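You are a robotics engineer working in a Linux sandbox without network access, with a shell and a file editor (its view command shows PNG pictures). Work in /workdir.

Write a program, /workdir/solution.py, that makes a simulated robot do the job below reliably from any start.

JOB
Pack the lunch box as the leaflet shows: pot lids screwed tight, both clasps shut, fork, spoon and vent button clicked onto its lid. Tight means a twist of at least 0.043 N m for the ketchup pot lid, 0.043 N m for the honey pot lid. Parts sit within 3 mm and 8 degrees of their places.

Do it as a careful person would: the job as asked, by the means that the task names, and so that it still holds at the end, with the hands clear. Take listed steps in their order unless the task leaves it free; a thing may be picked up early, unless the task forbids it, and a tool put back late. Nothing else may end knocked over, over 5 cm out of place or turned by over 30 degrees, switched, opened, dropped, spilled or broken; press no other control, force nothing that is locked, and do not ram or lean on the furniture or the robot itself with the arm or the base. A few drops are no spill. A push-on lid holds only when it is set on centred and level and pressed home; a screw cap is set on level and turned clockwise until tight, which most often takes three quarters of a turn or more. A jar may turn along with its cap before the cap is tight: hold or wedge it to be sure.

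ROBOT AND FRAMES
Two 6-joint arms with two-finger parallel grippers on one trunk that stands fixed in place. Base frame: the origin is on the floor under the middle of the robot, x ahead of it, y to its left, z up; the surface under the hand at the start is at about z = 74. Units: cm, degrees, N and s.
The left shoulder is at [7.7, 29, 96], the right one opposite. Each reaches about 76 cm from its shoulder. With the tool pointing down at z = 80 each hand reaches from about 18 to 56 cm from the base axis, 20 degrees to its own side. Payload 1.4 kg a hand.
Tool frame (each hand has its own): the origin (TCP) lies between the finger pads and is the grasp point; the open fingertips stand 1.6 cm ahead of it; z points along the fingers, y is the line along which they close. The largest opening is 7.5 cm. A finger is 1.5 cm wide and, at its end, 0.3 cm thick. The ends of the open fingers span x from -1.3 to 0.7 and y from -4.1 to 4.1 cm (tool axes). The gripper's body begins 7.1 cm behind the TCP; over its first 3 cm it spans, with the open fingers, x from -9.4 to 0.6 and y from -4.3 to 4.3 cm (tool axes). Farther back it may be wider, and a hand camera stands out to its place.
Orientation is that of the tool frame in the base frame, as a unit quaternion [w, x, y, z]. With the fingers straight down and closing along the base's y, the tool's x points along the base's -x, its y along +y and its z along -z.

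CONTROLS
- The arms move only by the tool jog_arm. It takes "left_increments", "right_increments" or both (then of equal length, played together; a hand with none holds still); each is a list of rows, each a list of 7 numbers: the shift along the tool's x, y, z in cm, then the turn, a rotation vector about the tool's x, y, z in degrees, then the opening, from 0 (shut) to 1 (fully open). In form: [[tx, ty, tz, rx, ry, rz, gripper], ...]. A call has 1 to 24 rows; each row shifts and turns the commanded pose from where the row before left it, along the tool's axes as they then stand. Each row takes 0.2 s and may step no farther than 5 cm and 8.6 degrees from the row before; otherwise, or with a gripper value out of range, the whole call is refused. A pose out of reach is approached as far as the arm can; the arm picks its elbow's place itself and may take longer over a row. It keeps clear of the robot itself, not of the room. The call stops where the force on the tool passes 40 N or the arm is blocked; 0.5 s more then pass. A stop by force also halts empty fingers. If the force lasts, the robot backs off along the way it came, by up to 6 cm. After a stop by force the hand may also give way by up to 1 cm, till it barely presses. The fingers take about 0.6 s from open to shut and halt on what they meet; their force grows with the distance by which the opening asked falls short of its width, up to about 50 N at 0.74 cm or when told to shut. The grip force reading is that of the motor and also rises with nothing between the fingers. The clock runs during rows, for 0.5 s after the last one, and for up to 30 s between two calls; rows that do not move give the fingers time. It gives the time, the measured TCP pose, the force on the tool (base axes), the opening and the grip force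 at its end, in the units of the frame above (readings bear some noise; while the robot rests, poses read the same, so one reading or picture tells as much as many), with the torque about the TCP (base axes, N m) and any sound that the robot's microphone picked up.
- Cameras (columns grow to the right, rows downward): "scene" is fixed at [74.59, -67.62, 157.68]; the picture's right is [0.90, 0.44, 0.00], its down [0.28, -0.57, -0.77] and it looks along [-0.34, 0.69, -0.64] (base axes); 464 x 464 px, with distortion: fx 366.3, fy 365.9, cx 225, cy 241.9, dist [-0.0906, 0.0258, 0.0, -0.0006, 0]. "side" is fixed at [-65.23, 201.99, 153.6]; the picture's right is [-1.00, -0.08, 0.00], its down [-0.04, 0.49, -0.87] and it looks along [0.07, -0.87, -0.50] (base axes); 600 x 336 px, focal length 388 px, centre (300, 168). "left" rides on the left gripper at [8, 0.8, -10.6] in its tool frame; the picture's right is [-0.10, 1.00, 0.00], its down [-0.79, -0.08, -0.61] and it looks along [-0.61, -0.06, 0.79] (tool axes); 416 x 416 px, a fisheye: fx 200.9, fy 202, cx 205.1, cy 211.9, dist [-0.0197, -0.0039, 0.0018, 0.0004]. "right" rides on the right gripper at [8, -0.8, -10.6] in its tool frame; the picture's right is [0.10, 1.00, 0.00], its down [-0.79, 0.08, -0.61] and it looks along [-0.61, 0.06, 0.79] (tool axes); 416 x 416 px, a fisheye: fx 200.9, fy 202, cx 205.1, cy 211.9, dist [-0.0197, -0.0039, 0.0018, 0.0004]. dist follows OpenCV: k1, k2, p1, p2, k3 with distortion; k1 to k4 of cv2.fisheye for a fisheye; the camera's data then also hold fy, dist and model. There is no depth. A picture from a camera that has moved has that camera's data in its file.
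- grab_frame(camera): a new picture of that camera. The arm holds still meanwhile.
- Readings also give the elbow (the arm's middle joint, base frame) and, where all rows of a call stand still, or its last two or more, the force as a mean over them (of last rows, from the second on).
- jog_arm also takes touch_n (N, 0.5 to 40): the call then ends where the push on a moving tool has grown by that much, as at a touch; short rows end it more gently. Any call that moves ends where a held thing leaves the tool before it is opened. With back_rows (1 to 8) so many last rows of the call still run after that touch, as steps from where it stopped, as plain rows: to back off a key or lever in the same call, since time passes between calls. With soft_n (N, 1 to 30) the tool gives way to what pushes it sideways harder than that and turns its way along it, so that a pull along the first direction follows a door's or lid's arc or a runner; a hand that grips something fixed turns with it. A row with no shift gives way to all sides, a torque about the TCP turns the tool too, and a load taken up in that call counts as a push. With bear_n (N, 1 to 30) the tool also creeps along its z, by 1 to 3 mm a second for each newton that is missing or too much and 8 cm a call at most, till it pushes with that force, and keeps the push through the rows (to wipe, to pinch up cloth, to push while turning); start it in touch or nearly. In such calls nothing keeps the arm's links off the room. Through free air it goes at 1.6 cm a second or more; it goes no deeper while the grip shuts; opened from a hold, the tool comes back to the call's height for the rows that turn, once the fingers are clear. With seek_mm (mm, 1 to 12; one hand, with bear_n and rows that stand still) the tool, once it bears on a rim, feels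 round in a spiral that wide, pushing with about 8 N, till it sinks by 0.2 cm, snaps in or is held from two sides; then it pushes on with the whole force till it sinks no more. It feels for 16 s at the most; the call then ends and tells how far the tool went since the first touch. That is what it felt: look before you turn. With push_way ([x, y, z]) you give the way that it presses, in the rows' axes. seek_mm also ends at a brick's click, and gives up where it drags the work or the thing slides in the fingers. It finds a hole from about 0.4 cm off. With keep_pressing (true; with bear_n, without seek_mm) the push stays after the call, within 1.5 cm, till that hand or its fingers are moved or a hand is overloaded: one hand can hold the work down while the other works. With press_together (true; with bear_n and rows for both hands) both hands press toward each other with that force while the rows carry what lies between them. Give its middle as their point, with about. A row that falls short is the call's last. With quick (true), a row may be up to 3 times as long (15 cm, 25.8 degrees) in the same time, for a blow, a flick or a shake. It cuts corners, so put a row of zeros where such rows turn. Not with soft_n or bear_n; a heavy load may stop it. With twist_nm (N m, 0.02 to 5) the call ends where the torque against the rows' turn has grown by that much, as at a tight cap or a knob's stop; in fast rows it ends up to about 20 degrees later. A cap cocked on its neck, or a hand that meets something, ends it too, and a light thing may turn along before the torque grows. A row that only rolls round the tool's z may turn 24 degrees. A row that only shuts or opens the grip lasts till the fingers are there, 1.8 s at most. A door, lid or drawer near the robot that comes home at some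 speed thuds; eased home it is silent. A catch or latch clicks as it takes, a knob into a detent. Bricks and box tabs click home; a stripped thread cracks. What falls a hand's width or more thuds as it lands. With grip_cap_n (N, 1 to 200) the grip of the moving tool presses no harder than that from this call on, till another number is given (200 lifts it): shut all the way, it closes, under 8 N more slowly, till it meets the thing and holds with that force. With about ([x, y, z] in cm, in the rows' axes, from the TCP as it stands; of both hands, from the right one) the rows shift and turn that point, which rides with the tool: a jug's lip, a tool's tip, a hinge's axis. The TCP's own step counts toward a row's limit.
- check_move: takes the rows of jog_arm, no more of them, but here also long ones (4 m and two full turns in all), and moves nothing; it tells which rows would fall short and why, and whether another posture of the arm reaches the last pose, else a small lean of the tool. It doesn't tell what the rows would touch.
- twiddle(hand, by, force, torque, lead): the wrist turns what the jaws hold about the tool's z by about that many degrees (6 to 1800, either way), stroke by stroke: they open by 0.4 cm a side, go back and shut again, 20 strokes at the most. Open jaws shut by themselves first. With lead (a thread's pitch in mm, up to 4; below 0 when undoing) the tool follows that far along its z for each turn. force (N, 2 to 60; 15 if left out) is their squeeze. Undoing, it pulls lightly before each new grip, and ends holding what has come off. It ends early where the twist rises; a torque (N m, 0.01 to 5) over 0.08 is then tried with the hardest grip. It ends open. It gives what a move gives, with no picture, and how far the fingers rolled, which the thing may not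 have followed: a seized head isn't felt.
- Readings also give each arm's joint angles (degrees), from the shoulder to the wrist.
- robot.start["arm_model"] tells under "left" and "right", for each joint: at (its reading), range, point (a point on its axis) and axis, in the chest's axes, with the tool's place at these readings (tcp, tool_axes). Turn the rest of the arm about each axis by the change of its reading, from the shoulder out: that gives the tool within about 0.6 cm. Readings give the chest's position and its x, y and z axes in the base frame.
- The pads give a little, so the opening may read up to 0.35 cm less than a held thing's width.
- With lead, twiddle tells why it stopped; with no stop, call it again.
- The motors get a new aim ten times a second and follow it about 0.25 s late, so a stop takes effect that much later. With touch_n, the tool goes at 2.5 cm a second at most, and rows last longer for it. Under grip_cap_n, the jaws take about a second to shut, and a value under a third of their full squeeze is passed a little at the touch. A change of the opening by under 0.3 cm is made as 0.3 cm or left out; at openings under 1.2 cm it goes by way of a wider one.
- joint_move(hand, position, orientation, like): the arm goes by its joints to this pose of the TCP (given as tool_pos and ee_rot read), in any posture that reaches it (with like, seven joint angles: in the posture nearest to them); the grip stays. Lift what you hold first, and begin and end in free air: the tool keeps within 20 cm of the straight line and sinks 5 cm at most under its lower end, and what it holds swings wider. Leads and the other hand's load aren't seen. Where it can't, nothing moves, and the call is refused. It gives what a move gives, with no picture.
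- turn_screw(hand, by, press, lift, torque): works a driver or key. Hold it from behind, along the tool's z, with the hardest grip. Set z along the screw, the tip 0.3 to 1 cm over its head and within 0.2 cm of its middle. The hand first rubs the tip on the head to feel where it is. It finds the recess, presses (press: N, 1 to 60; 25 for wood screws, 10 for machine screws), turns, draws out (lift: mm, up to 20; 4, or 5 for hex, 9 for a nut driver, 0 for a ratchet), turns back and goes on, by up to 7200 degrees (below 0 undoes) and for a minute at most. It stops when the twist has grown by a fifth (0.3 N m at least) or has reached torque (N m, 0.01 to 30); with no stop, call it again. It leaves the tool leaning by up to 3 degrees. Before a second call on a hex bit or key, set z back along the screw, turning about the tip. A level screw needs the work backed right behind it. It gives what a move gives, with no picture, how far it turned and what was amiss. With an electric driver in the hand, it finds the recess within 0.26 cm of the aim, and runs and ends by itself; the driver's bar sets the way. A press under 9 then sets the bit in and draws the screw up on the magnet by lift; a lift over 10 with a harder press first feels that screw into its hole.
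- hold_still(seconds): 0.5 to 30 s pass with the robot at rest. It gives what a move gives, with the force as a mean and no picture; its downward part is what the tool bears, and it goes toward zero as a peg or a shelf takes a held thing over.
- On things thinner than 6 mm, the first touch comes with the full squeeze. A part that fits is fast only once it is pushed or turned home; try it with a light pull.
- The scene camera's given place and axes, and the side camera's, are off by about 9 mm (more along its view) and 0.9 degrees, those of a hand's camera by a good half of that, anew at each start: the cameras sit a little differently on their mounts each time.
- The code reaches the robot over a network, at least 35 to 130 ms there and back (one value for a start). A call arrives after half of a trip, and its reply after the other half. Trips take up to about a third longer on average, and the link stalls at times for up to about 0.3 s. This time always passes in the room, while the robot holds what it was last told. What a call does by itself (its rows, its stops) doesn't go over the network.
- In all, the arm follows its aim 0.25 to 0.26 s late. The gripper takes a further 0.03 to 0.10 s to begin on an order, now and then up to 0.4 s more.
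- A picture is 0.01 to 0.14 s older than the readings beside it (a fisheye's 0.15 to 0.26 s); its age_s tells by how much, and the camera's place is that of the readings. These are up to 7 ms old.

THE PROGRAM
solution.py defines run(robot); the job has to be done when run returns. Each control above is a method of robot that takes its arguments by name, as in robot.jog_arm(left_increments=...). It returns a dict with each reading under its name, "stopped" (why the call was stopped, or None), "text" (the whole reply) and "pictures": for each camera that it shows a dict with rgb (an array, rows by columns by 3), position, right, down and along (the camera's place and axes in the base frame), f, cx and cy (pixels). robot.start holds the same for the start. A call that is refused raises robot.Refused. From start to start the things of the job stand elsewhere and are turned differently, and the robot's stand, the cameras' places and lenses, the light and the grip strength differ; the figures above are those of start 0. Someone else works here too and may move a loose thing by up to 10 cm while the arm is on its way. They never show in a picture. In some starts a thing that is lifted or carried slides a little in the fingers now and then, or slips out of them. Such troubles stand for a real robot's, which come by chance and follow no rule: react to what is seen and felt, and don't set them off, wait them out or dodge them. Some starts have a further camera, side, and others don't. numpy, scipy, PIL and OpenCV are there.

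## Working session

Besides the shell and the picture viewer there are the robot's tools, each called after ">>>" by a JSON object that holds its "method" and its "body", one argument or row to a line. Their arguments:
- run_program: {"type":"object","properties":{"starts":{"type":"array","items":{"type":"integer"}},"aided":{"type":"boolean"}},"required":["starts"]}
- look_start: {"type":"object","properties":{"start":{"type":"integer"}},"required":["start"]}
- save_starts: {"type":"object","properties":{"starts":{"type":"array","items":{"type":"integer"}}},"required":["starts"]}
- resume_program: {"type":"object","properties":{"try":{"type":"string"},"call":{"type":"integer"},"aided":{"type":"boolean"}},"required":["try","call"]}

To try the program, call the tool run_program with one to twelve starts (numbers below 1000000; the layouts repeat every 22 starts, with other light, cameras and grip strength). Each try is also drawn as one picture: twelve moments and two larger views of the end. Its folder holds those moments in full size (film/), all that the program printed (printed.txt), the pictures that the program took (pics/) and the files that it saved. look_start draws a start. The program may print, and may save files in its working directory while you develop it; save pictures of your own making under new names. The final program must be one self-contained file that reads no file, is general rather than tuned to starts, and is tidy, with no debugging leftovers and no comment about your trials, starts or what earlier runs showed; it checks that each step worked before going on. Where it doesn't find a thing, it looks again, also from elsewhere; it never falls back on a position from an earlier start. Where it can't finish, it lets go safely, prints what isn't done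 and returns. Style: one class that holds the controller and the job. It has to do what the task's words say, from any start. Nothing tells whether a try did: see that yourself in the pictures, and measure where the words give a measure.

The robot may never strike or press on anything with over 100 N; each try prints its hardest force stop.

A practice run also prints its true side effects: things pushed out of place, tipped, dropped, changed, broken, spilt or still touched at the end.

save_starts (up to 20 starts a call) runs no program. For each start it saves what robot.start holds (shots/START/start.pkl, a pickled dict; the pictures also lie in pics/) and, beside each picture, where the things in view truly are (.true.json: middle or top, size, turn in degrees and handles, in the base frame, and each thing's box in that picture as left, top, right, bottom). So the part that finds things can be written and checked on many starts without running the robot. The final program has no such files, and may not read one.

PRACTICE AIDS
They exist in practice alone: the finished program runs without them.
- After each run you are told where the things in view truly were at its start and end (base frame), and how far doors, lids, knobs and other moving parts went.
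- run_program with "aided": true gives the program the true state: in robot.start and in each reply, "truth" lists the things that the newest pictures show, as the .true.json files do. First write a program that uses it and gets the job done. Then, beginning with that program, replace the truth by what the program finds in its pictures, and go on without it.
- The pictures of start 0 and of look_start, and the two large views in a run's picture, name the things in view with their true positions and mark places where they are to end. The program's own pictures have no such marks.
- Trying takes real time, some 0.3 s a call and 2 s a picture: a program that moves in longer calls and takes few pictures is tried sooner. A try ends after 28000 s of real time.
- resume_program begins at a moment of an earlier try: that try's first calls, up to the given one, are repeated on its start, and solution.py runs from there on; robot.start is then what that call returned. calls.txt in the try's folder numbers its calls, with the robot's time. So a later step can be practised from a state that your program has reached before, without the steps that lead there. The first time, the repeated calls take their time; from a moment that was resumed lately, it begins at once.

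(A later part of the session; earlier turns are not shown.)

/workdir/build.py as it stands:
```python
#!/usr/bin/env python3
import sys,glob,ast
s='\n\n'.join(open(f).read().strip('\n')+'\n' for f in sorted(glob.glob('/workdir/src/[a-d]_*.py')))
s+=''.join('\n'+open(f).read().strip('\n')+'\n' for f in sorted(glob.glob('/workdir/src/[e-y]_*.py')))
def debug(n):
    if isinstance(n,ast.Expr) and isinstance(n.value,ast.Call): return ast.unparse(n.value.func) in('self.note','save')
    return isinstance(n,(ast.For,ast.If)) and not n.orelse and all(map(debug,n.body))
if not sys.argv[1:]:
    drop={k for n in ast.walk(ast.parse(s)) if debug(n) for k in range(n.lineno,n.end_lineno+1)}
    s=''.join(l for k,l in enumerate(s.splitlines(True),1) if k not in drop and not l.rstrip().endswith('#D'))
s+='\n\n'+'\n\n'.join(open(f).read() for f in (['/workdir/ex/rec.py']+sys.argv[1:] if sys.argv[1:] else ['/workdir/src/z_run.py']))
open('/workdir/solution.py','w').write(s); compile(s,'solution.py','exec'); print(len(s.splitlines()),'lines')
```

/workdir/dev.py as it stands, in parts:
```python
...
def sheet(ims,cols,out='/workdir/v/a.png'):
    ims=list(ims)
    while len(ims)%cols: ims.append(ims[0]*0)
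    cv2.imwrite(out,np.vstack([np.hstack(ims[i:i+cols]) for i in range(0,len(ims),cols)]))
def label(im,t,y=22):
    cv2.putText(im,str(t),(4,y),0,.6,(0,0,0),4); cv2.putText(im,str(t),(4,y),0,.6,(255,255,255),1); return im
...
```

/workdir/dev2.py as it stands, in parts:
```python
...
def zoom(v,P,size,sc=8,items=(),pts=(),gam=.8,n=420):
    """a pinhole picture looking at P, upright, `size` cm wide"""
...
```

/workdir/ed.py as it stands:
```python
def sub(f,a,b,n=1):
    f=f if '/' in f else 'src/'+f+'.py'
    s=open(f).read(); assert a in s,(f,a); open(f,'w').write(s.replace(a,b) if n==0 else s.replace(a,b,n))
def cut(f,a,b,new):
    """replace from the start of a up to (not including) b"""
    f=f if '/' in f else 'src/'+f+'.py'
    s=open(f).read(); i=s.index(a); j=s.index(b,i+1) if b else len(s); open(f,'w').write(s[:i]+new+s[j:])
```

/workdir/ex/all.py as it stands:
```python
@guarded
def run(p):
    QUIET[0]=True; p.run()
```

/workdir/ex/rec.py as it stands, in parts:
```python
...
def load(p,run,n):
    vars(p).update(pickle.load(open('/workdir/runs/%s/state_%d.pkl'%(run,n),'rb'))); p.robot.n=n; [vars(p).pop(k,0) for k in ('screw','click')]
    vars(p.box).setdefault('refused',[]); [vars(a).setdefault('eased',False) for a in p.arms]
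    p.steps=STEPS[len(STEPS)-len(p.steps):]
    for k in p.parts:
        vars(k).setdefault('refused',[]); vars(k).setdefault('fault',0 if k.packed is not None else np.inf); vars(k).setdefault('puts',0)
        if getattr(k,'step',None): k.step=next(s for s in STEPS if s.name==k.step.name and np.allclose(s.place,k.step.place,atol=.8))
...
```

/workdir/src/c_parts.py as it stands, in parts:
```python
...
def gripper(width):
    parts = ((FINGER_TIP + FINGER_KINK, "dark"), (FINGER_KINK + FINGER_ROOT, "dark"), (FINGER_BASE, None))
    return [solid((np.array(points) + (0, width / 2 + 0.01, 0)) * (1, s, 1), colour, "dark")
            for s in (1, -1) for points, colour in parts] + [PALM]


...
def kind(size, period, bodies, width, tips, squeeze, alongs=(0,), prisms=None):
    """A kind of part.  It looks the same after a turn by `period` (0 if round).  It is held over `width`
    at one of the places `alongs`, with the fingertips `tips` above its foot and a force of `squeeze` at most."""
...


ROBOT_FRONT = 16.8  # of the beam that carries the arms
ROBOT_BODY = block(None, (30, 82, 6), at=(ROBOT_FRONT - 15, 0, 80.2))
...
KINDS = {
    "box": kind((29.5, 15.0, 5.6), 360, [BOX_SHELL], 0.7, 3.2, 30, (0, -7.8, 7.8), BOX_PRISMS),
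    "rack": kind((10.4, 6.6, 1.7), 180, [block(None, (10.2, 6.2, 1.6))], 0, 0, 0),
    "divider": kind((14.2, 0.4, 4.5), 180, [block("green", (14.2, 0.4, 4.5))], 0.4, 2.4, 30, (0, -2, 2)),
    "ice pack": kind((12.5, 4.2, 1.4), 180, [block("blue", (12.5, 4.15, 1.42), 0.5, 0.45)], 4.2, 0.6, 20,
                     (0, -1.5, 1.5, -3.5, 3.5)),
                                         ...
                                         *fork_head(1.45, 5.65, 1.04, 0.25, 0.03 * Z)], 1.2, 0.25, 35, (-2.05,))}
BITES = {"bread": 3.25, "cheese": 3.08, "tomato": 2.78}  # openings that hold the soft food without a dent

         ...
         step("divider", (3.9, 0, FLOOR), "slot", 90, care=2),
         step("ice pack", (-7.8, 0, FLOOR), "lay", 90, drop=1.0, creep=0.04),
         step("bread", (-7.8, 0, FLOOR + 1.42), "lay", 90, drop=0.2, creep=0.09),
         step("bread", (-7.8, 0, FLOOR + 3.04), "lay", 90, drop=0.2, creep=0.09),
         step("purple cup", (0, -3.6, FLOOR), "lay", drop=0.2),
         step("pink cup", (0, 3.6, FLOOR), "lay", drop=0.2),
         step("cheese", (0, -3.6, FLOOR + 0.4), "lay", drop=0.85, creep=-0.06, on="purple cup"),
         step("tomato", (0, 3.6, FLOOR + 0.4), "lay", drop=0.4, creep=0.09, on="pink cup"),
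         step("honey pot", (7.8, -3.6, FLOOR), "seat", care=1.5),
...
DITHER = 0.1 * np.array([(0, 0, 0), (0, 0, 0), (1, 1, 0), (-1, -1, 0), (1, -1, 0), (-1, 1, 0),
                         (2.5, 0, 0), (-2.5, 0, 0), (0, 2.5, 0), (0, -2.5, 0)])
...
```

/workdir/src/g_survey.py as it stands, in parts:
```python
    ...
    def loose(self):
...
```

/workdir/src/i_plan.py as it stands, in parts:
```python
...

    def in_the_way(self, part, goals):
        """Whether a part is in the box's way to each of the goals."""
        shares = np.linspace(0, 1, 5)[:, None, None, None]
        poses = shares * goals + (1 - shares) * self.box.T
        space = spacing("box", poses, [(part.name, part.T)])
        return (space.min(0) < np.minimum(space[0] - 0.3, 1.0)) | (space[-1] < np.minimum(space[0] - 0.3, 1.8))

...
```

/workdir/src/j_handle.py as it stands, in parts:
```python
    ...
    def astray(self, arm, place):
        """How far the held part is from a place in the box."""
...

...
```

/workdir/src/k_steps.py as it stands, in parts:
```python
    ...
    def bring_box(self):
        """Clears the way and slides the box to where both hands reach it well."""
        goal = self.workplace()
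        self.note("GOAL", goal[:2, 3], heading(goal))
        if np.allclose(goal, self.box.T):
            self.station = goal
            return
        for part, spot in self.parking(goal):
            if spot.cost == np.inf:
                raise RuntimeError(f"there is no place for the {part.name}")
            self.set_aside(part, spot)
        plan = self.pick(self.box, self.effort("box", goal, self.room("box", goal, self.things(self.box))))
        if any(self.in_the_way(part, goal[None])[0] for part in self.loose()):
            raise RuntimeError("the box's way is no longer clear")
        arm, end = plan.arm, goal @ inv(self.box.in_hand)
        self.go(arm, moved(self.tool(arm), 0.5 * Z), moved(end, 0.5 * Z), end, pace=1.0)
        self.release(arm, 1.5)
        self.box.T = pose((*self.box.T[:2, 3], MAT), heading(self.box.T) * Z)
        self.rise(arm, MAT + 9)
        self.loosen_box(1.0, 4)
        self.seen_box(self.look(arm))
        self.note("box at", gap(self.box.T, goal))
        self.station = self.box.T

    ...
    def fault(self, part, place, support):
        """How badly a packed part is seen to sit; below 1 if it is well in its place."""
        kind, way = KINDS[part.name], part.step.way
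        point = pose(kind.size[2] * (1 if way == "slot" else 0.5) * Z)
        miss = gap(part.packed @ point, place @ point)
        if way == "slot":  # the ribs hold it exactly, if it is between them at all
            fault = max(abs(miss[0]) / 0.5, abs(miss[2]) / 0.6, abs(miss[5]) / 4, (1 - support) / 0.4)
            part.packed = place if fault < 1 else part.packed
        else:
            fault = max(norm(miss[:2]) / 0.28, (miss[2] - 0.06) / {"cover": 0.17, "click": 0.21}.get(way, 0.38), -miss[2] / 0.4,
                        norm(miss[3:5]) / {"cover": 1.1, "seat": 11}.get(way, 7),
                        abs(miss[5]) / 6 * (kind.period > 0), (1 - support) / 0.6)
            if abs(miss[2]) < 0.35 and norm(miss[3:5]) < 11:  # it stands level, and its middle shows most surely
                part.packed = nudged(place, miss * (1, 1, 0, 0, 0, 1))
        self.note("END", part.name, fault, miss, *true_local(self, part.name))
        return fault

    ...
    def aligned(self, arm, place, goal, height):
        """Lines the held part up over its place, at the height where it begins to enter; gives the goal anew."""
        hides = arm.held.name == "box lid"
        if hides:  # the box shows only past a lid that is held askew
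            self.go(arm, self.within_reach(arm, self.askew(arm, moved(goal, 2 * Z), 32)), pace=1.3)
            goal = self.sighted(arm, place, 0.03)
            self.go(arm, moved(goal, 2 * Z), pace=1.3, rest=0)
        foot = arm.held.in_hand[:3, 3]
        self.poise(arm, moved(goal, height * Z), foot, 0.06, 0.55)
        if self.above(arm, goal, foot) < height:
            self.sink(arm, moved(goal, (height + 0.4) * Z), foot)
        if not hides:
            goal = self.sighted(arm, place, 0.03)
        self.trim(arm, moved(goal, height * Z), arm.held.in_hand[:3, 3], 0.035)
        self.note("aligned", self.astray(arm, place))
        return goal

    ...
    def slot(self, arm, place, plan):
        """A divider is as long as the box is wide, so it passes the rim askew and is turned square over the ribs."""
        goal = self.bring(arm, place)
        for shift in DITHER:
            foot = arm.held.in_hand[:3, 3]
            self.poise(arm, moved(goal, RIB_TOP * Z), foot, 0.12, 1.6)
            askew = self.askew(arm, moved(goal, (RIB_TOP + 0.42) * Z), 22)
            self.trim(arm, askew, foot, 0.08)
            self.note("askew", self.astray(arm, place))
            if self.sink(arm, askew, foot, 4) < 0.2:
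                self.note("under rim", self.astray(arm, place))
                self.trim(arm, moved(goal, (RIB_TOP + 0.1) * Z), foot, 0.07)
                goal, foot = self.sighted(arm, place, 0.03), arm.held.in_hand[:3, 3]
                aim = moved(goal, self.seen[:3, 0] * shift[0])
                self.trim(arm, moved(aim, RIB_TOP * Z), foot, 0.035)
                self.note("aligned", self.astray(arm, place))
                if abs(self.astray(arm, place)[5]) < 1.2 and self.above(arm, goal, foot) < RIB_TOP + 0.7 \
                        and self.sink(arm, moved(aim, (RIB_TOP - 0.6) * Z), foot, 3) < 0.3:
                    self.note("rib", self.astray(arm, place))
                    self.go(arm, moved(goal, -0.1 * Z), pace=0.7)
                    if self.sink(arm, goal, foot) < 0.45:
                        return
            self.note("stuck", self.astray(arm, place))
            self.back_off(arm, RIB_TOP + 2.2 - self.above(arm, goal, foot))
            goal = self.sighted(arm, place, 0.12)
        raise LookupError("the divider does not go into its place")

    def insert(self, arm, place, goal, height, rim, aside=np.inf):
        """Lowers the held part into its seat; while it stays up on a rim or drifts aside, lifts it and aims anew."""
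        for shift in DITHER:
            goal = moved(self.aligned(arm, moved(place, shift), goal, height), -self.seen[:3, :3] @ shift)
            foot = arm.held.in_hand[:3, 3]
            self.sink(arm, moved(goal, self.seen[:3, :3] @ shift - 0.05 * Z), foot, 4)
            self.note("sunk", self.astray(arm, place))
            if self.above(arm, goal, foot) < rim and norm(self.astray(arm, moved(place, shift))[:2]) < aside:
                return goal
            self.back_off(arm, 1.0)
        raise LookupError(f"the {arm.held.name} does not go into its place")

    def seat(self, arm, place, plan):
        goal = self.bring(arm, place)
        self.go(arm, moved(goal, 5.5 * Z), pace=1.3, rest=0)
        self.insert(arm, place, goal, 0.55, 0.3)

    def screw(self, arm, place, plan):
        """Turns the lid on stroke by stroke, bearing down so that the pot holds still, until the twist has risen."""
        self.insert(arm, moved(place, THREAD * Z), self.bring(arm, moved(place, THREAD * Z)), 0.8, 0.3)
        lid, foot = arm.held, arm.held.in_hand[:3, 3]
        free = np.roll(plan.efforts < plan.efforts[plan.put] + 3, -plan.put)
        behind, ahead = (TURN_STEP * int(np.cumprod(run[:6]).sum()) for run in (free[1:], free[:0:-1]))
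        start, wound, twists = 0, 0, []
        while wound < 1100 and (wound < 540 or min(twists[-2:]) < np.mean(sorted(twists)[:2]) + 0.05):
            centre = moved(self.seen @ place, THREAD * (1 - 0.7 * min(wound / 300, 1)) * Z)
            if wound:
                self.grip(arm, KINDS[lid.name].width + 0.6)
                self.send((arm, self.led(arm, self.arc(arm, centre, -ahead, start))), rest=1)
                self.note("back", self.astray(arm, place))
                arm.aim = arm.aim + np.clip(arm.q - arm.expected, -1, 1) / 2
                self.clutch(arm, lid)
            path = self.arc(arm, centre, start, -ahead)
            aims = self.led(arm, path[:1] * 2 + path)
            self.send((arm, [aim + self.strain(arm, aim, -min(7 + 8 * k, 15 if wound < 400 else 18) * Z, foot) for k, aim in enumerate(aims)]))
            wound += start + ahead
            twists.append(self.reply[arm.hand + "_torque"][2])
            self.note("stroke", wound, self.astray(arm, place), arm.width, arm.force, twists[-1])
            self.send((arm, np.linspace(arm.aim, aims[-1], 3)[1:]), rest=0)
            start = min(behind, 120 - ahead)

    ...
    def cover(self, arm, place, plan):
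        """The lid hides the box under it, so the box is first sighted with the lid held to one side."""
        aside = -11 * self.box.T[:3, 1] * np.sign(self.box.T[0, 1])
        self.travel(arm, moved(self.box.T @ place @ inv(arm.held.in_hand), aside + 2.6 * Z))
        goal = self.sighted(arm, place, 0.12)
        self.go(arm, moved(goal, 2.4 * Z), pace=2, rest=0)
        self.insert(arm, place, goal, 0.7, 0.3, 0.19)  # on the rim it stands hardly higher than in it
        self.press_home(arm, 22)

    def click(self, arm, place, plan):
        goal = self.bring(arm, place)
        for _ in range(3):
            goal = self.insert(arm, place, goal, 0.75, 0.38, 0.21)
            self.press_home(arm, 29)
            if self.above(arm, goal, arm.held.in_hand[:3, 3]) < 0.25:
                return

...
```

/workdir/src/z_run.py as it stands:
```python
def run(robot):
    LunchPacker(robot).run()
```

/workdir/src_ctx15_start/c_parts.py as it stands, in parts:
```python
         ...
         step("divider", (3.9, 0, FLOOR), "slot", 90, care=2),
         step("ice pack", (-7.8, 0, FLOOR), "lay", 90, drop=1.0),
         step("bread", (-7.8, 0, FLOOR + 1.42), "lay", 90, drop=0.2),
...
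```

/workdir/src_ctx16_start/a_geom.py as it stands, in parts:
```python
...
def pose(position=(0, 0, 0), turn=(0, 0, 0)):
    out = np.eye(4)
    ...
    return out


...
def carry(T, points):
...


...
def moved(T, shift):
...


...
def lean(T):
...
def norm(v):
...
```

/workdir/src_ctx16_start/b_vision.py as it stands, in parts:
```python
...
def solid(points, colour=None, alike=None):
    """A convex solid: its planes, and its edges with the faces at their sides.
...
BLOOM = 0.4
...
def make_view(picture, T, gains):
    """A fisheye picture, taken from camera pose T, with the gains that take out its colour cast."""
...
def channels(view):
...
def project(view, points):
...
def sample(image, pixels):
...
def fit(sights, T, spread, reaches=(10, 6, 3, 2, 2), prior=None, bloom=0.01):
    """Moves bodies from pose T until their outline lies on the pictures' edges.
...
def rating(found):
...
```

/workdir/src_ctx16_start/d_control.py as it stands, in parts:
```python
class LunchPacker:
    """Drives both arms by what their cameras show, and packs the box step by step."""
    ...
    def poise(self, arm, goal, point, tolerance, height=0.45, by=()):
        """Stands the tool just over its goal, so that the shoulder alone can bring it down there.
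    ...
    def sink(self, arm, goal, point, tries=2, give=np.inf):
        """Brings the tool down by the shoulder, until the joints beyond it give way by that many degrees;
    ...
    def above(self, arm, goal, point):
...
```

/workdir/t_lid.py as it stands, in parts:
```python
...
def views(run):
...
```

```bash
cd /workdir && cat > /tmp/e2.py <<'E'
from ed import *
sub('k_steps','''        self.poise(arm, moved(goal, height * Z), foot, 0.06, 0.55)
        if self.above(arm, goal, foot) < height:
            self.sink(arm, moved(goal, (height + 0.4) * Z), foot)
''','''        self.poise(arm, moved(goal, height * Z), foot, 0.06, 1.3 - height)
        if self.above(arm, goal, foot) < 0.75:
            self.sink(arm, moved(goal, 1.15 * Z), foot)
''')
sub('k_steps','''        for shift in DITHER:
            goal = moved(self.aligned''','''        for count, shift in enumerate(DITHER):
            goal = moved(self.aligned''')
sub('k_steps','''            if self.above(arm, goal, foot) < rim and norm(self.astray(arm, moved(place, shift))[:2]) < aside:''',
'''            if max(self.above(arm, goal, foot) - rim, norm(self.astray(arm, moved(place, shift))[:2]) - aside) < 0.01 * count:''')
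sub('k_steps','''self.insert(arm, place, goal, 0.55, 0.3)''','''self.insert(arm, place, goal, 0.35, 0.3)''')
sub('k_steps','''THREAD * Z)), 0.8, 0.3)''','''THREAD * Z)), 0.5, 0.28)''')
sub('k_steps','''self.insert(arm, place, goal, 0.7, 0.3, 0.19)''','''self.insert(arm, place, goal, 0.3, 0.28, 0.18)''')
sub('k_steps','''self.insert(arm, place, goal, 0.75, 0.38, 0.21)''','''self.insert(arm, place, goal, 0.7 if arm.held.name == "vent button" else 0.45, 0.32, 0.2)''')
sub('k_steps','''max(norm(miss[:2]) / 0.28, (miss''','''max(norm(miss[:2]) / {"lay": 0.25}.get(way, 0.28), (miss''')
sub('c_parts','''FLOOR), "lay", drop=0.2),''','''FLOOR), "lay", drop=0.2, creep=0.02),''',0)
sub('c_parts','creep=-0.06','creep=-0.03')
sub('c_parts','''"lay", 90, drop=1.0, creep=0.04)''','''"lay", 90, drop=1.0)''')
sub('c_parts','''drop=0.2, creep=0.09)''','''drop=0.2, creep=0.06)''',0)
sub('c_parts','''drop=0.4, creep=0.09,''','''drop=0.4, creep=0.07,''')
sub('i_plan','''    def in_the_way(self, part, goals):
        """Whether a part is in the box's way to each of the goals."""''','''    def in_the_way(self, part, goals, margin=1.0):
        """Whether a part is in the box's way to each of the goals, or would then be close beside it."""''')
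sub('i_plan','''np.minimum(space[0] - 0.3, 1.0)) | (space[-1] < np.minimum(space[0] - 0.3, 1.8))''','''np.minimum(space[0] - 0.3, margin)) | (space[-1] < np.minimum(space[0] - 0.3, 1.8 * margin))''')
sub('k_steps','''self.in_the_way(part, goal[None])[0] for part in self.loose()''','''self.in_the_way(part, goal[None], 0.15)[0] for part in self.loose()''')
E
python /tmp/e2.py; python ll.py 57_62 884 965 'locate|found|measure|picked|inspect|slid' 2>/dev/null | cut -c1-120; python ll.py 53_34 648 730 'locate|found|measure|picked|inspect|slid' 2>/dev/null | cut -c1-120;  python ll.py 57_55 597 680 'locate|found|measure|picked|inspect|slid' 2>/dev/null | cut -c1-120; grep -n "^def \|^[A-Z_]* =" src/b_vision.py
```

```text
#884 !! [] stopped in row 4 (left hand): the held thing left the tool; the commanded pose is now the measured one
#932 found honey pot [31.5 12.5 75.0] 0.48
#934 locate honey pot [-.02 -.21 -.25 .15 .07 3.27] 0.06 0.69 0.47
#938 picked [0.08 -.10 .15 -.28 -.43 .33] 4.14 14.00
#941 slid? [-.01 -.23 -.01 2.90 -2.45 -.33] 0.57 0.55
#941 measure honey pot [0.05 -.21 -.00 2.26 -.00 -.25] 0.68 0.64
#947 slid? [-.02 -.00 -.03 .51 -2.29 .05] 0.50 0.47
#947 measure honey pot [-.00 .00 -.00 .24 -.02 -.06] 0.57 0.62
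#963 inspect honey pot [0.04 .26 .02 4.14 .15 .65] 0.56 0.53 (0.91, 223.17)
#963 inspect honey pot [0.04 .26 .02 4.14 .15 .65] 0.56 0.53 (0.93, 181.10)
#648 !! [] stopped in row 12 (right hand): the held thing left the tool; the commanded pose is now the measured one
#696 found ketchup pot [42.4 -20.9 75.3] 0.63
#698 locate ketchup pot [0.05 .35 -.50 -.24 .27 .78] 0.08 0.67 0.50
#703 picked [-.05 -.18 .08 -.29 .17 -.21] 4.01 13.80
#706 slid? [0.05 .08 .06 -2.18 1.83 .24] 0.77 0.72
#706 measure ketchup pot [0.04 .03 .03 -1.18 .18 .04] 0.77 0.43
#712 slid? [0.01 .05 -.01 -1.66 .73 -.01] 0.70 0.71
#712 measure ketchup pot [-.01 .03 -.01 -.45 -.01 -.00] 0.77 0.47
#725 inspect ketchup pot [0.00 .00 .31 6.68 .74 .93] 0.72 0.59 (0.95, 306.46)
#725 inspect ketchup pot [0.00 .00 .31 6.68 .74 .93] 0.72 0.59 (0.96, 232.25)
#729 locate honey pot lid [0.12 -.10 -.04 .06 -.10 .84] 0.06 1.00 0.16
#597 !! [] stopped in row 4 (right hand): the held thing left the tool; the commanded pose is now the measured one
#648 locate ketchup pot [0.03 .02 -.04 -.15 -.14 -3.00] 0.17 0.88 0.36
#653 picked [0.03 .08 -.01 -.13 .75 -.28] 3.97 16.50
#656 measure ketchup pot [-.03 .04 .04 -.44 .05 .09] 0.90 0.46
#662 measure ketchup pot [-.03 -.00 -.02 -.42 -.04 .36] 0.81 0.36
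#670 inspect ketchup pot [-.07 .04 .09 2.01 2.91 1.80] 0.76 0.51 (0.98, 303.71)
#670 inspect ketchup pot [-.07 .04 .09 2.01 2.91 1.80] 0.76 0.51 (0.95, 221.14)
#674 locate honey pot lid [0.02 -.03 -.15 .41 -.36 .89] 15.52 1.00 0.19
#679 picked [0.28 -.01 .08 .49 -.48 .30] 4.22 20.40
4:def solid(points, colour=None, alike=None):
23:def slab(size, at=(0, 0, 0), corner=0.0, edge=0.0):
35:def lathe(profile, at=(0, 0, 0), stretch=1.0, count=32):
43:def entry(body, T, origin, directions):
63:COLOURS = {"teal": (183, 17, 0.16, 0.36), "green": (122, 32, 0.12, 0.28),
68:BLOOM = 0.4
69:MIX = np.float32([[0.09, 0.5, -0.169], [0.176, -0.419, -0.331], [0.034, -0.081, 0.5]])  # lightness, redness, blueness
72:def make_view(picture, T, gains):
81:def smoothed(view):
85:def channels(view):
89:def stretch(view, angle):
94:def project(view, points):
101:def sight(view, pixels):
111:def at_height(view, pixels, z):
116:def sample(image, pixels):
122:def in_picture(view, pixels):
128:def ramp(x, low, high):
132:def tint(view, colour):
157:def cell_places(cells):
161:def unhidden(view):
170:def mapper(views, z):
182:def largest_patch(mask):
195:def outline(view, bodies, T, spacing=2.5, margin=2.0):
247:def find_edges(view, line, reach):
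278:def slopes(view, line, T):
285:def fit(sights, T, spread, reaches=(10, 6, 3, 2, 2), prior=None, bloom=0.01):
315:def rating(found):
```

```bash
cd /workdir && python - <<'E' 2>/dev/null
from dev2 import *
ims=[]
for run,want in (('057_start62',(934,963)),('053_start34',(698,725)),('057_start55',(648,670)),('057_start54',None)):
    f=open(f'runs/{run}/views.pkl','rb'); k=0
    while True:
        try: d=pickle.load(f)
        except EOFError: break
        if want is None:
            if not(d['part'] and d['part'][0]=='honey pot' and ('locate' in d['line'] or 'inspect' in d['line'])) or k>2: continue
        elif d['n'] not in want: continue
        k+=1
        d['pic']['rgb']=cv2.imdecode(d['pic']['rgb'],1); v=make_view(d['pic'],d['T'],d['gains'])
        ims.append(label(zoom(v,carry(d['part'][1],1.7*Z),3.5,items=[],n=300),run[9:]+d['line'][:22]))
sheet(ims,6)
E
sed -n 60,152p src/b_vision.py; sed -n 192,316p src/b_vision.py
```

```text
# ---------------------------------------------------------------- pictures

# Hue, its leeway, and the saturations between which a pixel begins to count.
COLOURS = {"teal": (183, 17, 0.16, 0.36), "green": (122, 32, 0.12, 0.28),
           "blue": (217, 14, 0.18, 0.36), "purple": (268, 24, 0.16, 0.32),
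           "pink": (341, 15, 0.2, 0.38), "red": (4, 12, 0.28, 0.5),
           "orange": (21, 9, 0.38, 0.55), "amber": (41, 14, 0.42, 0.62),
           "yellow": (47, 17, 0.26, 0.44), "cream": (50, 13, 0.18, 0.32)}
BLOOM = 0.4
MIX = np.float32([[0.09, 0.5, -0.169], [0.176, -0.419, -0.331], [0.034, -0.081, 0.5]])  # lightness, redness, blueness


def make_view(picture, T, gains):
    """A fisheye picture, taken from camera pose T, with the gains that take out its colour cast."""
    rows, columns = np.indices(picture["rgb"].shape[:2])
    centre = np.array([picture["cx"], picture["cy"]], float)
    return Record(T=T, f=np.array([picture["f"], picture["fy"]], float), centre=centre,
                  dist=np.array(picture["dist"], float), picture=picture, gains=np.float32(gains), tints={}, blockers=[],
                  valid=np.hypot(columns - centre[0], rows - centre[1]) < 1.07 * picture["f"])


def smoothed(view):
    return cv2.GaussianBlur(view.picture["rgb"] * view.gains, (0, 0), 0.7)


def channels(view):
    return cv2.split(smoothed(view))


def stretch(view, angle):
    k, a2 = view.dist, angle ** 2
    return 1 + a2 * (k[0] + a2 * (k[1] + a2 * (k[2] + a2 * k[3])))


def project(view, points):
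    local = (points - view.T[:3, 3]) @ view.T[:3, :3]
    off = np.maximum(norm(local[..., :2]), 1e-9)
    angle = np.arctan2(off, local[..., 2])
    return local[..., :2] * (angle * stretch(view, angle) / off)[..., None] * view.f + view.centre


def sight(view, pixels):
    """Unit directions, in base axes, that the pixels look along."""
    flat = (np.asarray(pixels, float) - view.centre) / view.f
    angle = bent = np.maximum(norm(flat), 1e-9)
    for _ in range(4):
        angle = bent / stretch(view, angle)
    local = np.concatenate([flat * (np.sin(angle) / bent)[..., None], np.cos(angle)[..., None]], -1)
    return local @ view.T[:3, :3].T


def at_height(view, pixels, z):
    way = sight(view, pixels)
    return view.T[:3, 3] + way * ((z - view.T[2, 3]) / np.minimum(way[..., 2], -1e-3))[..., None]


def sample(image, pixels):
    grid = np.ascontiguousarray(pixels, np.float32).reshape(len(pixels), -1, 2)
    out = cv2.remap(image, grid, None, cv2.INTER_LINEAR, borderMode=cv2.BORDER_REPLICATE)
    return out.reshape(pixels.shape[:-1] + image.shape[2:])


def in_picture(view, pixels):
    size = np.array(view.valid.shape[::-1])
    index = np.clip(np.rint(pixels), 0, size - 1).astype(int)
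    return view.valid[index[..., 1], index[..., 0]] & ((pixels > 2) & (pixels < size - 3)).all(-1)


def ramp(x, low, high):
    return np.clip((x - low) / (high - low), 0, 1)


def tint(view, colour):
    """How well each pixel has this colour, from 0 to 1."""
    if colour not in view.tints:
        hue, saturation, value = cv2.split(cv2.cvtColor(smoothed(view) / 255, cv2.COLOR_RGB2HSV))
        if colour == "dark":
            match = (1 - ramp(value, 0.2, 0.5)) * (1 - ramp(saturation * value, 0.08, 0.2))
        elif colour == "white":
            around = cv2.medianBlur(np.uint8(np.clip(value[::4, ::4], 0, 1) * 255), 25) / np.float32(255)
            around = cv2.resize(around, value.shape[::-1])
            match = ramp(value / (around + 0.02), 1.0, 1.3) * (1 - ramp(saturation, 0.22, 0.36))
        else:
            middle, leeway, low, high = COLOURS[colour]
            match = (1 - ramp(np.abs(wrapped(hue - middle)), 0.8 * leeway, 1.5 * leeway)) \
                * ramp(saturation, low, high) * ramp(saturation * value, 0.03, 0.07)
            if colour in ("yellow", "cream"):  # pale tops burn out
                match = np.minimum(match + ramp(value, 0.88, 0.96) * ramp(tint(view, "white"), 0.15, 0.5), 1)
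        view.tints[colour] = np.uint8(match * 255)
    return view.tints[colour] / np.float32(255)


# ---------------------------------------------------------------- maps of the table
# ---------------------------------------------------------------- fitting outlines


def outline(view, bodies, T, spacing=2.5, margin=2.0):
    """Points on the bodies' outline that nothing hides, with their pixels and outward normals.

    A body without a colour gives no outline and only hides the others.
    """
    eye = view.T[:3, 3]
    local_eye = T[:3, :3].T @ (eye - T[:3, 3])
    points, outward, owner = [], [], []
    for index, body in enumerate(bodies):
        facing = body.sides[..., :3] @ local_eye + body.sides[..., 3] > 0
        shown = facing[:, 0] != facing[:, 1]
        if not body.colour or not shown.any():
            continue
        ends = body.ends[shown]
        a, b = unit(ends[:, 0] - local_eye), unit(ends[:, 1] - local_eye)
        normal = unit(np.cross(a, b))
        normal *= np.sign(np.sum(normal * body.sides[shown, :, :3].sum(1), 1))[:, None]
        length = np.r_[0, np.cumsum(norm(a - b))] * view.f[0]
        steps = np.arange(spacing / 2, length[-1], spacing)
        edge = np.searchsorted(length, steps) - 1
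        part = (steps - length[edge]) / (length[edge + 1] - length[edge])
        points.append(ends[edge, 0] + part[:, None] * (ends[edge, 1] - ends[edge, 0]))
        outward.append(normal[edge])
        owner.append(np.full(len(edge), index))
    if not points:
        return None
    points, owner = carry(T, np.concatenate(points)), np.concatenate(owner)
    outward = np.concatenate(outward) @ T[:3, :3].T
    pixels, distance = project(view, points), norm(points - eye)
    along = project(view, points + 0.01 * np.cross(outward, unit(points - eye))) - pixels
    normals = unit(along[:, ::-1] * (1, -1))
    normals *= np.sign(np.sum(normals * (project(view, points + 0.01 * outward) - pixels), 1))[:, None]
    keep = in_picture(view, pixels + 3 * normals) & in_picture(view, pixels - 3 * normals)
    if keep.sum() < 3:
        return None
    points, pixels, normals, distance, owner = (v[keep] for v in (points, pixels, normals, distance, owner))
    outer, inner = sight(view, pixels + margin * normals), sight(view, pixels - margin * normals)
    colours = np.array([body.colour or "" for body in bodies])[owner]
    alike = np.array([body.alike or "" for body in bodies])[owner]
    keep = np.ones(len(points), bool)
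    for index, body in enumerate(bodies if len(bodies) > 1 else ()):
        reach = entry(body, T, eye, outer)
        hides = (reach < distance - 0.6) | ((alike == body.alike) & (reach < np.inf))
        keep &= ~(hides & (owner != index))
    for body, place in view.blockers:
        reach = entry(body, place, eye, np.r_[outer, inner]).reshape(2, -1)
        keep &= (reach.min(0) > distance - 0.1) & ((alike != body.alike) | (reach[0] == np.inf))
    if keep.sum() < 3:
        return None
    return Record(points=points[keep], pixels=pixels[keep], normals=normals[keep], colours=colours[keep])


def find_edges(view, line, reach):
    """Where, along each normal, the picture shows the outline, and how clearly."""
    fine = reach <= 3
    step = 0.5 if fine else 1.0
    offsets = np.arange(-reach - 3, reach + 3.01, step)
    grid = line.pixels[:, None] + offsets[:, None] * line.normals[:, None]
    match = np.zeros(grid.shape[:2], np.float32)
    for colour in set(line.colours):
        match[line.colours == colour] = sample(tint(view, colour), grid[line.colours == colour])
    pad = int(3 / step)
    total = np.cumsum(np.pad(match, ((0, 0), (1, 0))), 1)
    index = np.arange(pad, len(offsets) - pad)
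    drop = (total[:, index] - total[:, index - pad] - total[:, index + pad + 1] + total[:, index + 1]) / pad
    mix = sample(view.picture["rgb"], grid) * view.gains @ MIX
    change = mix[:, index - 1] + mix[:, index - 2] - mix[:, index + 1] - mix[:, index + 2]
    score = norm(change)
    score[line.colours == "dark"] = -2 * change[line.colours == "dark", :, 0]
    white = line.colours == "white"  # lighter or darker than what is around it, as the light falls
    score[white] = np.hypot(120 * change[white, :, 0] / (mix[white][:, index, 0] + 8), norm(change[white, :, 1:]))
    drop[white] = np.maximum(drop[white], 0.3 if fine else score[white] / 80)
    score = np.maximum(score if fine else drop, 0) * in_picture(view, grid[:, index])
    best = np.argmax(score * (1 - 0.4 * (offsets[index] / reach) ** 2), 1).clip(1, len(index) - 2)
    rows = np.arange(len(best))
    for _ in range(2):
        best = (best + np.argmax([score[rows, best + k] for k in (-1, 0, 1)], 0) - 1).clip(1, len(index) - 2)
    before, peak, after = (score[rows, best + k] for k in (-1, 0, 1))
    shift = np.clip(0.5 * (before - after) / np.minimum(before - 2 * peak + after, -1e-6), -1, 1)
    weight = ramp(peak, 4, 16) * ramp(drop[rows, best], -0.05, 0.3) if fine else ramp(peak, 0.1, 0.6)
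    return offsets[index][best] + shift * step, weight * (peak >= np.maximum(before, after))


def slopes(view, line, T):
    """How far the outline moves outward, in pixels, with each way of nudging pose T."""
    by_shift = np.stack([np.sum((project(view, line.points + 0.01 * axis) - line.pixels) * line.normals, 1)
                         for axis in (X, Y, Z)], 1) / 0.01
    return np.c_[by_shift, np.radians(np.cross(line.points - T[:3, 3], by_shift))]


def fit(sights, T, spread, reaches=(10, 6, 3, 2, 2), prior=None, bloom=0.01):
    """Moves bodies from pose T until their outline lies on the pictures' edges.

    sights are pairs of a view and the bodies; spread is how far the pose may be from the prior
    (six numbers, or a covariance), and bloom how many pixels too large or small the whole may look.
    The result tells the pose and how much of the outline was met.
    """
    prior = T if prior is None else prior
    belief = np.linalg.inv(spread) if np.ndim(spread) == 2 else np.diag(1 / np.square(spread))
    out = Record(T=T, cov=np.linalg.inv(belief), support=0.0, count=0, length=0, miss=np.inf)
    belief = block_diag(belief, 1 / bloom ** 2)
    for reach in reaches:
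        lines = [(view, outline(view, bodies, out.T, 2.5 if reach <= 3 else 4.0)) for view, bodies in sights]
        terms = [(slopes(view, line, out.T), *find_edges(view, line, reach)) for view, line in lines if line]
        if not terms:
            return out
        slope, error, weight = map(np.concatenate, zip(*terms))
        slope, step, off = np.c_[slope, np.ones(len(slope))], np.zeros(7), np.r_[gap(out.T, prior), 0]
        noise = 0.7 if reach <= 3 else 0.4 * reach
        for width in (1.0 * reach, 0.5 * reach, 0.3 * reach, 0.25 * reach):
            trust = weight / (1 + ((error - slope @ step) / max(width, 0.8)) ** 2) ** 2 / noise ** 2
            normal = slope.T @ (slope * trust[:, None]) + belief
            step = np.linalg.solve(normal, slope.T @ (trust * error) - belief @ off)
        left = np.abs(error - slope @ step)
        met = weight * (left < 1.2)
        out = Record(T=nudged(out.T, step[:6]), cov=np.linalg.inv(normal)[:6, :6], support=met.mean(),
                     count=met.sum(), length=len(met), miss=np.sqrt(met @ left ** 2 / max(met.sum(), 1e-6)))
    return out


def rating(found):
    return found.support * (1.2 - 0.6 * min(found.miss, 1))
```

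View /workdir/v/a.png

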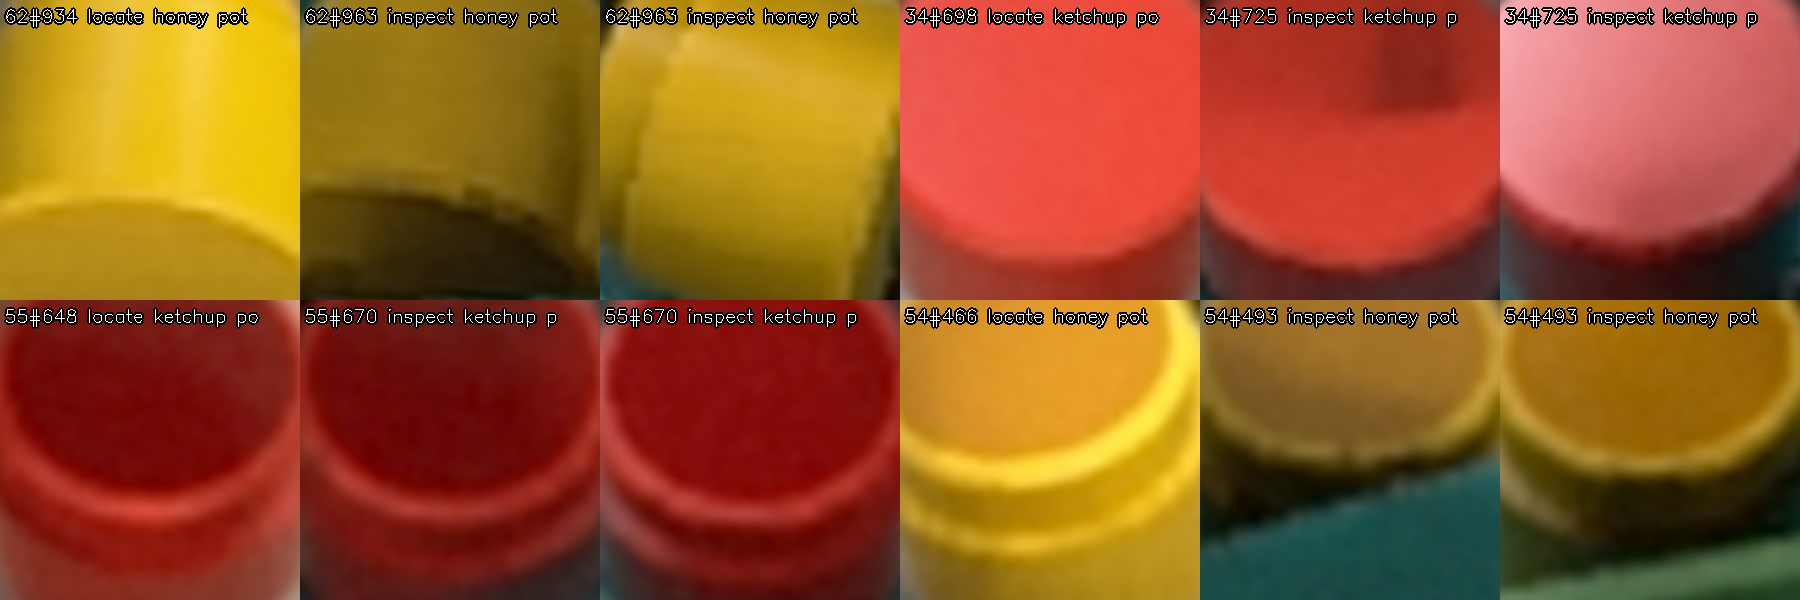

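```bash
cd /workdir && cat > /tmp/e3.py <<'E'
from ed import *
sub('c_parts','''BITES = {''','''POTS, POSTURES = ("honey pot", "ketchup pot"), ("", " upside down", " on its side")
KINDS.update({name + posture: toppled(KINDS[name], *how) for name in POTS
              for posture, how in zip(POSTURES[1:], ((180, (4.1, 4.1, 3.37), 0), (90, (3.4, 4.1, 4.04), 360)))})
BITES = {''')
sub('c_parts','''ROBOT_FRONT = 16.8''','''def toppled(upright, angle, size, period):
    """The kind that a pot makes when it has fallen over; lying, its mouth points along x."""
    T = pose(size[2] / 2 * Z, angle * Y) @ pose(-upright.size[2] / 2 * Z)
    bodies = [solid(carry(T, body.points), body.colour, body.alike) for body in upright.bodies]
    return kind(size, period, bodies, upright.width, 1.3, upright.squeeze)


ROBOT_FRONT = 16.8''')
E
python /tmp/e3.py; ./build.py ex/all.py; cat > t_up.py <<'E'
from dev2 import *
import glob
def rim_shows(view,T):
    angles=np.radians(np.arange(0,360,10)); circle=np.c_[np.cos(angles),np.sin(angles),0*angles]
    rings=carry(T,np.array([circle*r+3.35*Z for r in (1.25,1.4,1.6,1.7,1.8)]))
    shade=np.log(sample(channels(view)[1],project(view,rings))+8)
    return np.median(shade[2:].max(0)-shade[:2].max(0))
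p=LunchPacker.__new__(LunchPacker); R={}
for run in ['057_start62','053_start34']+[d[5:] for d in sorted(glob.glob('runs/05[67]_*'))]:
    f=open(f'runs/{run}/views.pkl','rb')
    while True:
        try: d=pickle.load(f)
        except EOFError: break
        if not(d['part'] and d['part'][0] in POTS and 'locate' in d['line']): continue
        name,T=d['part']; d['pic']['rgb']=cv2.imdecode(d['pic']['rgb'],1); v=make_view(d['pic'],d['T'],d['gains']); v.blockers=[(b,d['tool']) for b in gripper(round(d['width'],1))]
        sp=np.array([1,1,.1,.5,.5,8]) if lean(T)<3 else np.array([1,1,.2,3,3,8])
        F=[fit([(v,KINDS[name+k].bodies)],T,sp,(10,7,5,3,2,2),bloom=BLOOM) for k in POSTURES[:2]]
        S=max((fit([(v,KINDS[name+POSTURES[2]].bodies)],T@pose(turn=a*Z),sp+(0,0,0,0,0,12),(16,12,8,5,3,2,2),bloom=BLOOM) for a in range(0,360,30)),key=rating)
        odd=(run,d['n']) in(('057_start62',934),('053_start34',698))
        row=[rating(F[0]),rating(F[1]),rating(S),rim_shows(v,F[0].T),rim_shows(v,F[1].T)]
        if odd: print(run,d['n'],np.round(row,2))
        else: R.setdefault(name,[]).append(row)
for k,v in R.items():
    v=np.array(v); print(k,len(v),'min',v.min(0).round(2),'med',np.median(v,0).round(2),'max',v.max(0).round(2),'up-side min',np.sort(v[:,0]-v[:,2])[:4].round(2),'up-down',np.sort(v[:,0]-v[:,1])[:4].round(2),'rim',np.sort(v[:,3])[:5].round(2))
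E
python t_up.py 2>&1 | tail
```

```text
2320 lines
Traceback (most recent call last):
  File "/workdir/t_up.py", line 8, in <module>
    p=LunchPacker.__new__(LunchPacker); R={}
      ^^^^^^^^^^^
NameError: name 'LunchPacker' is not defined
```

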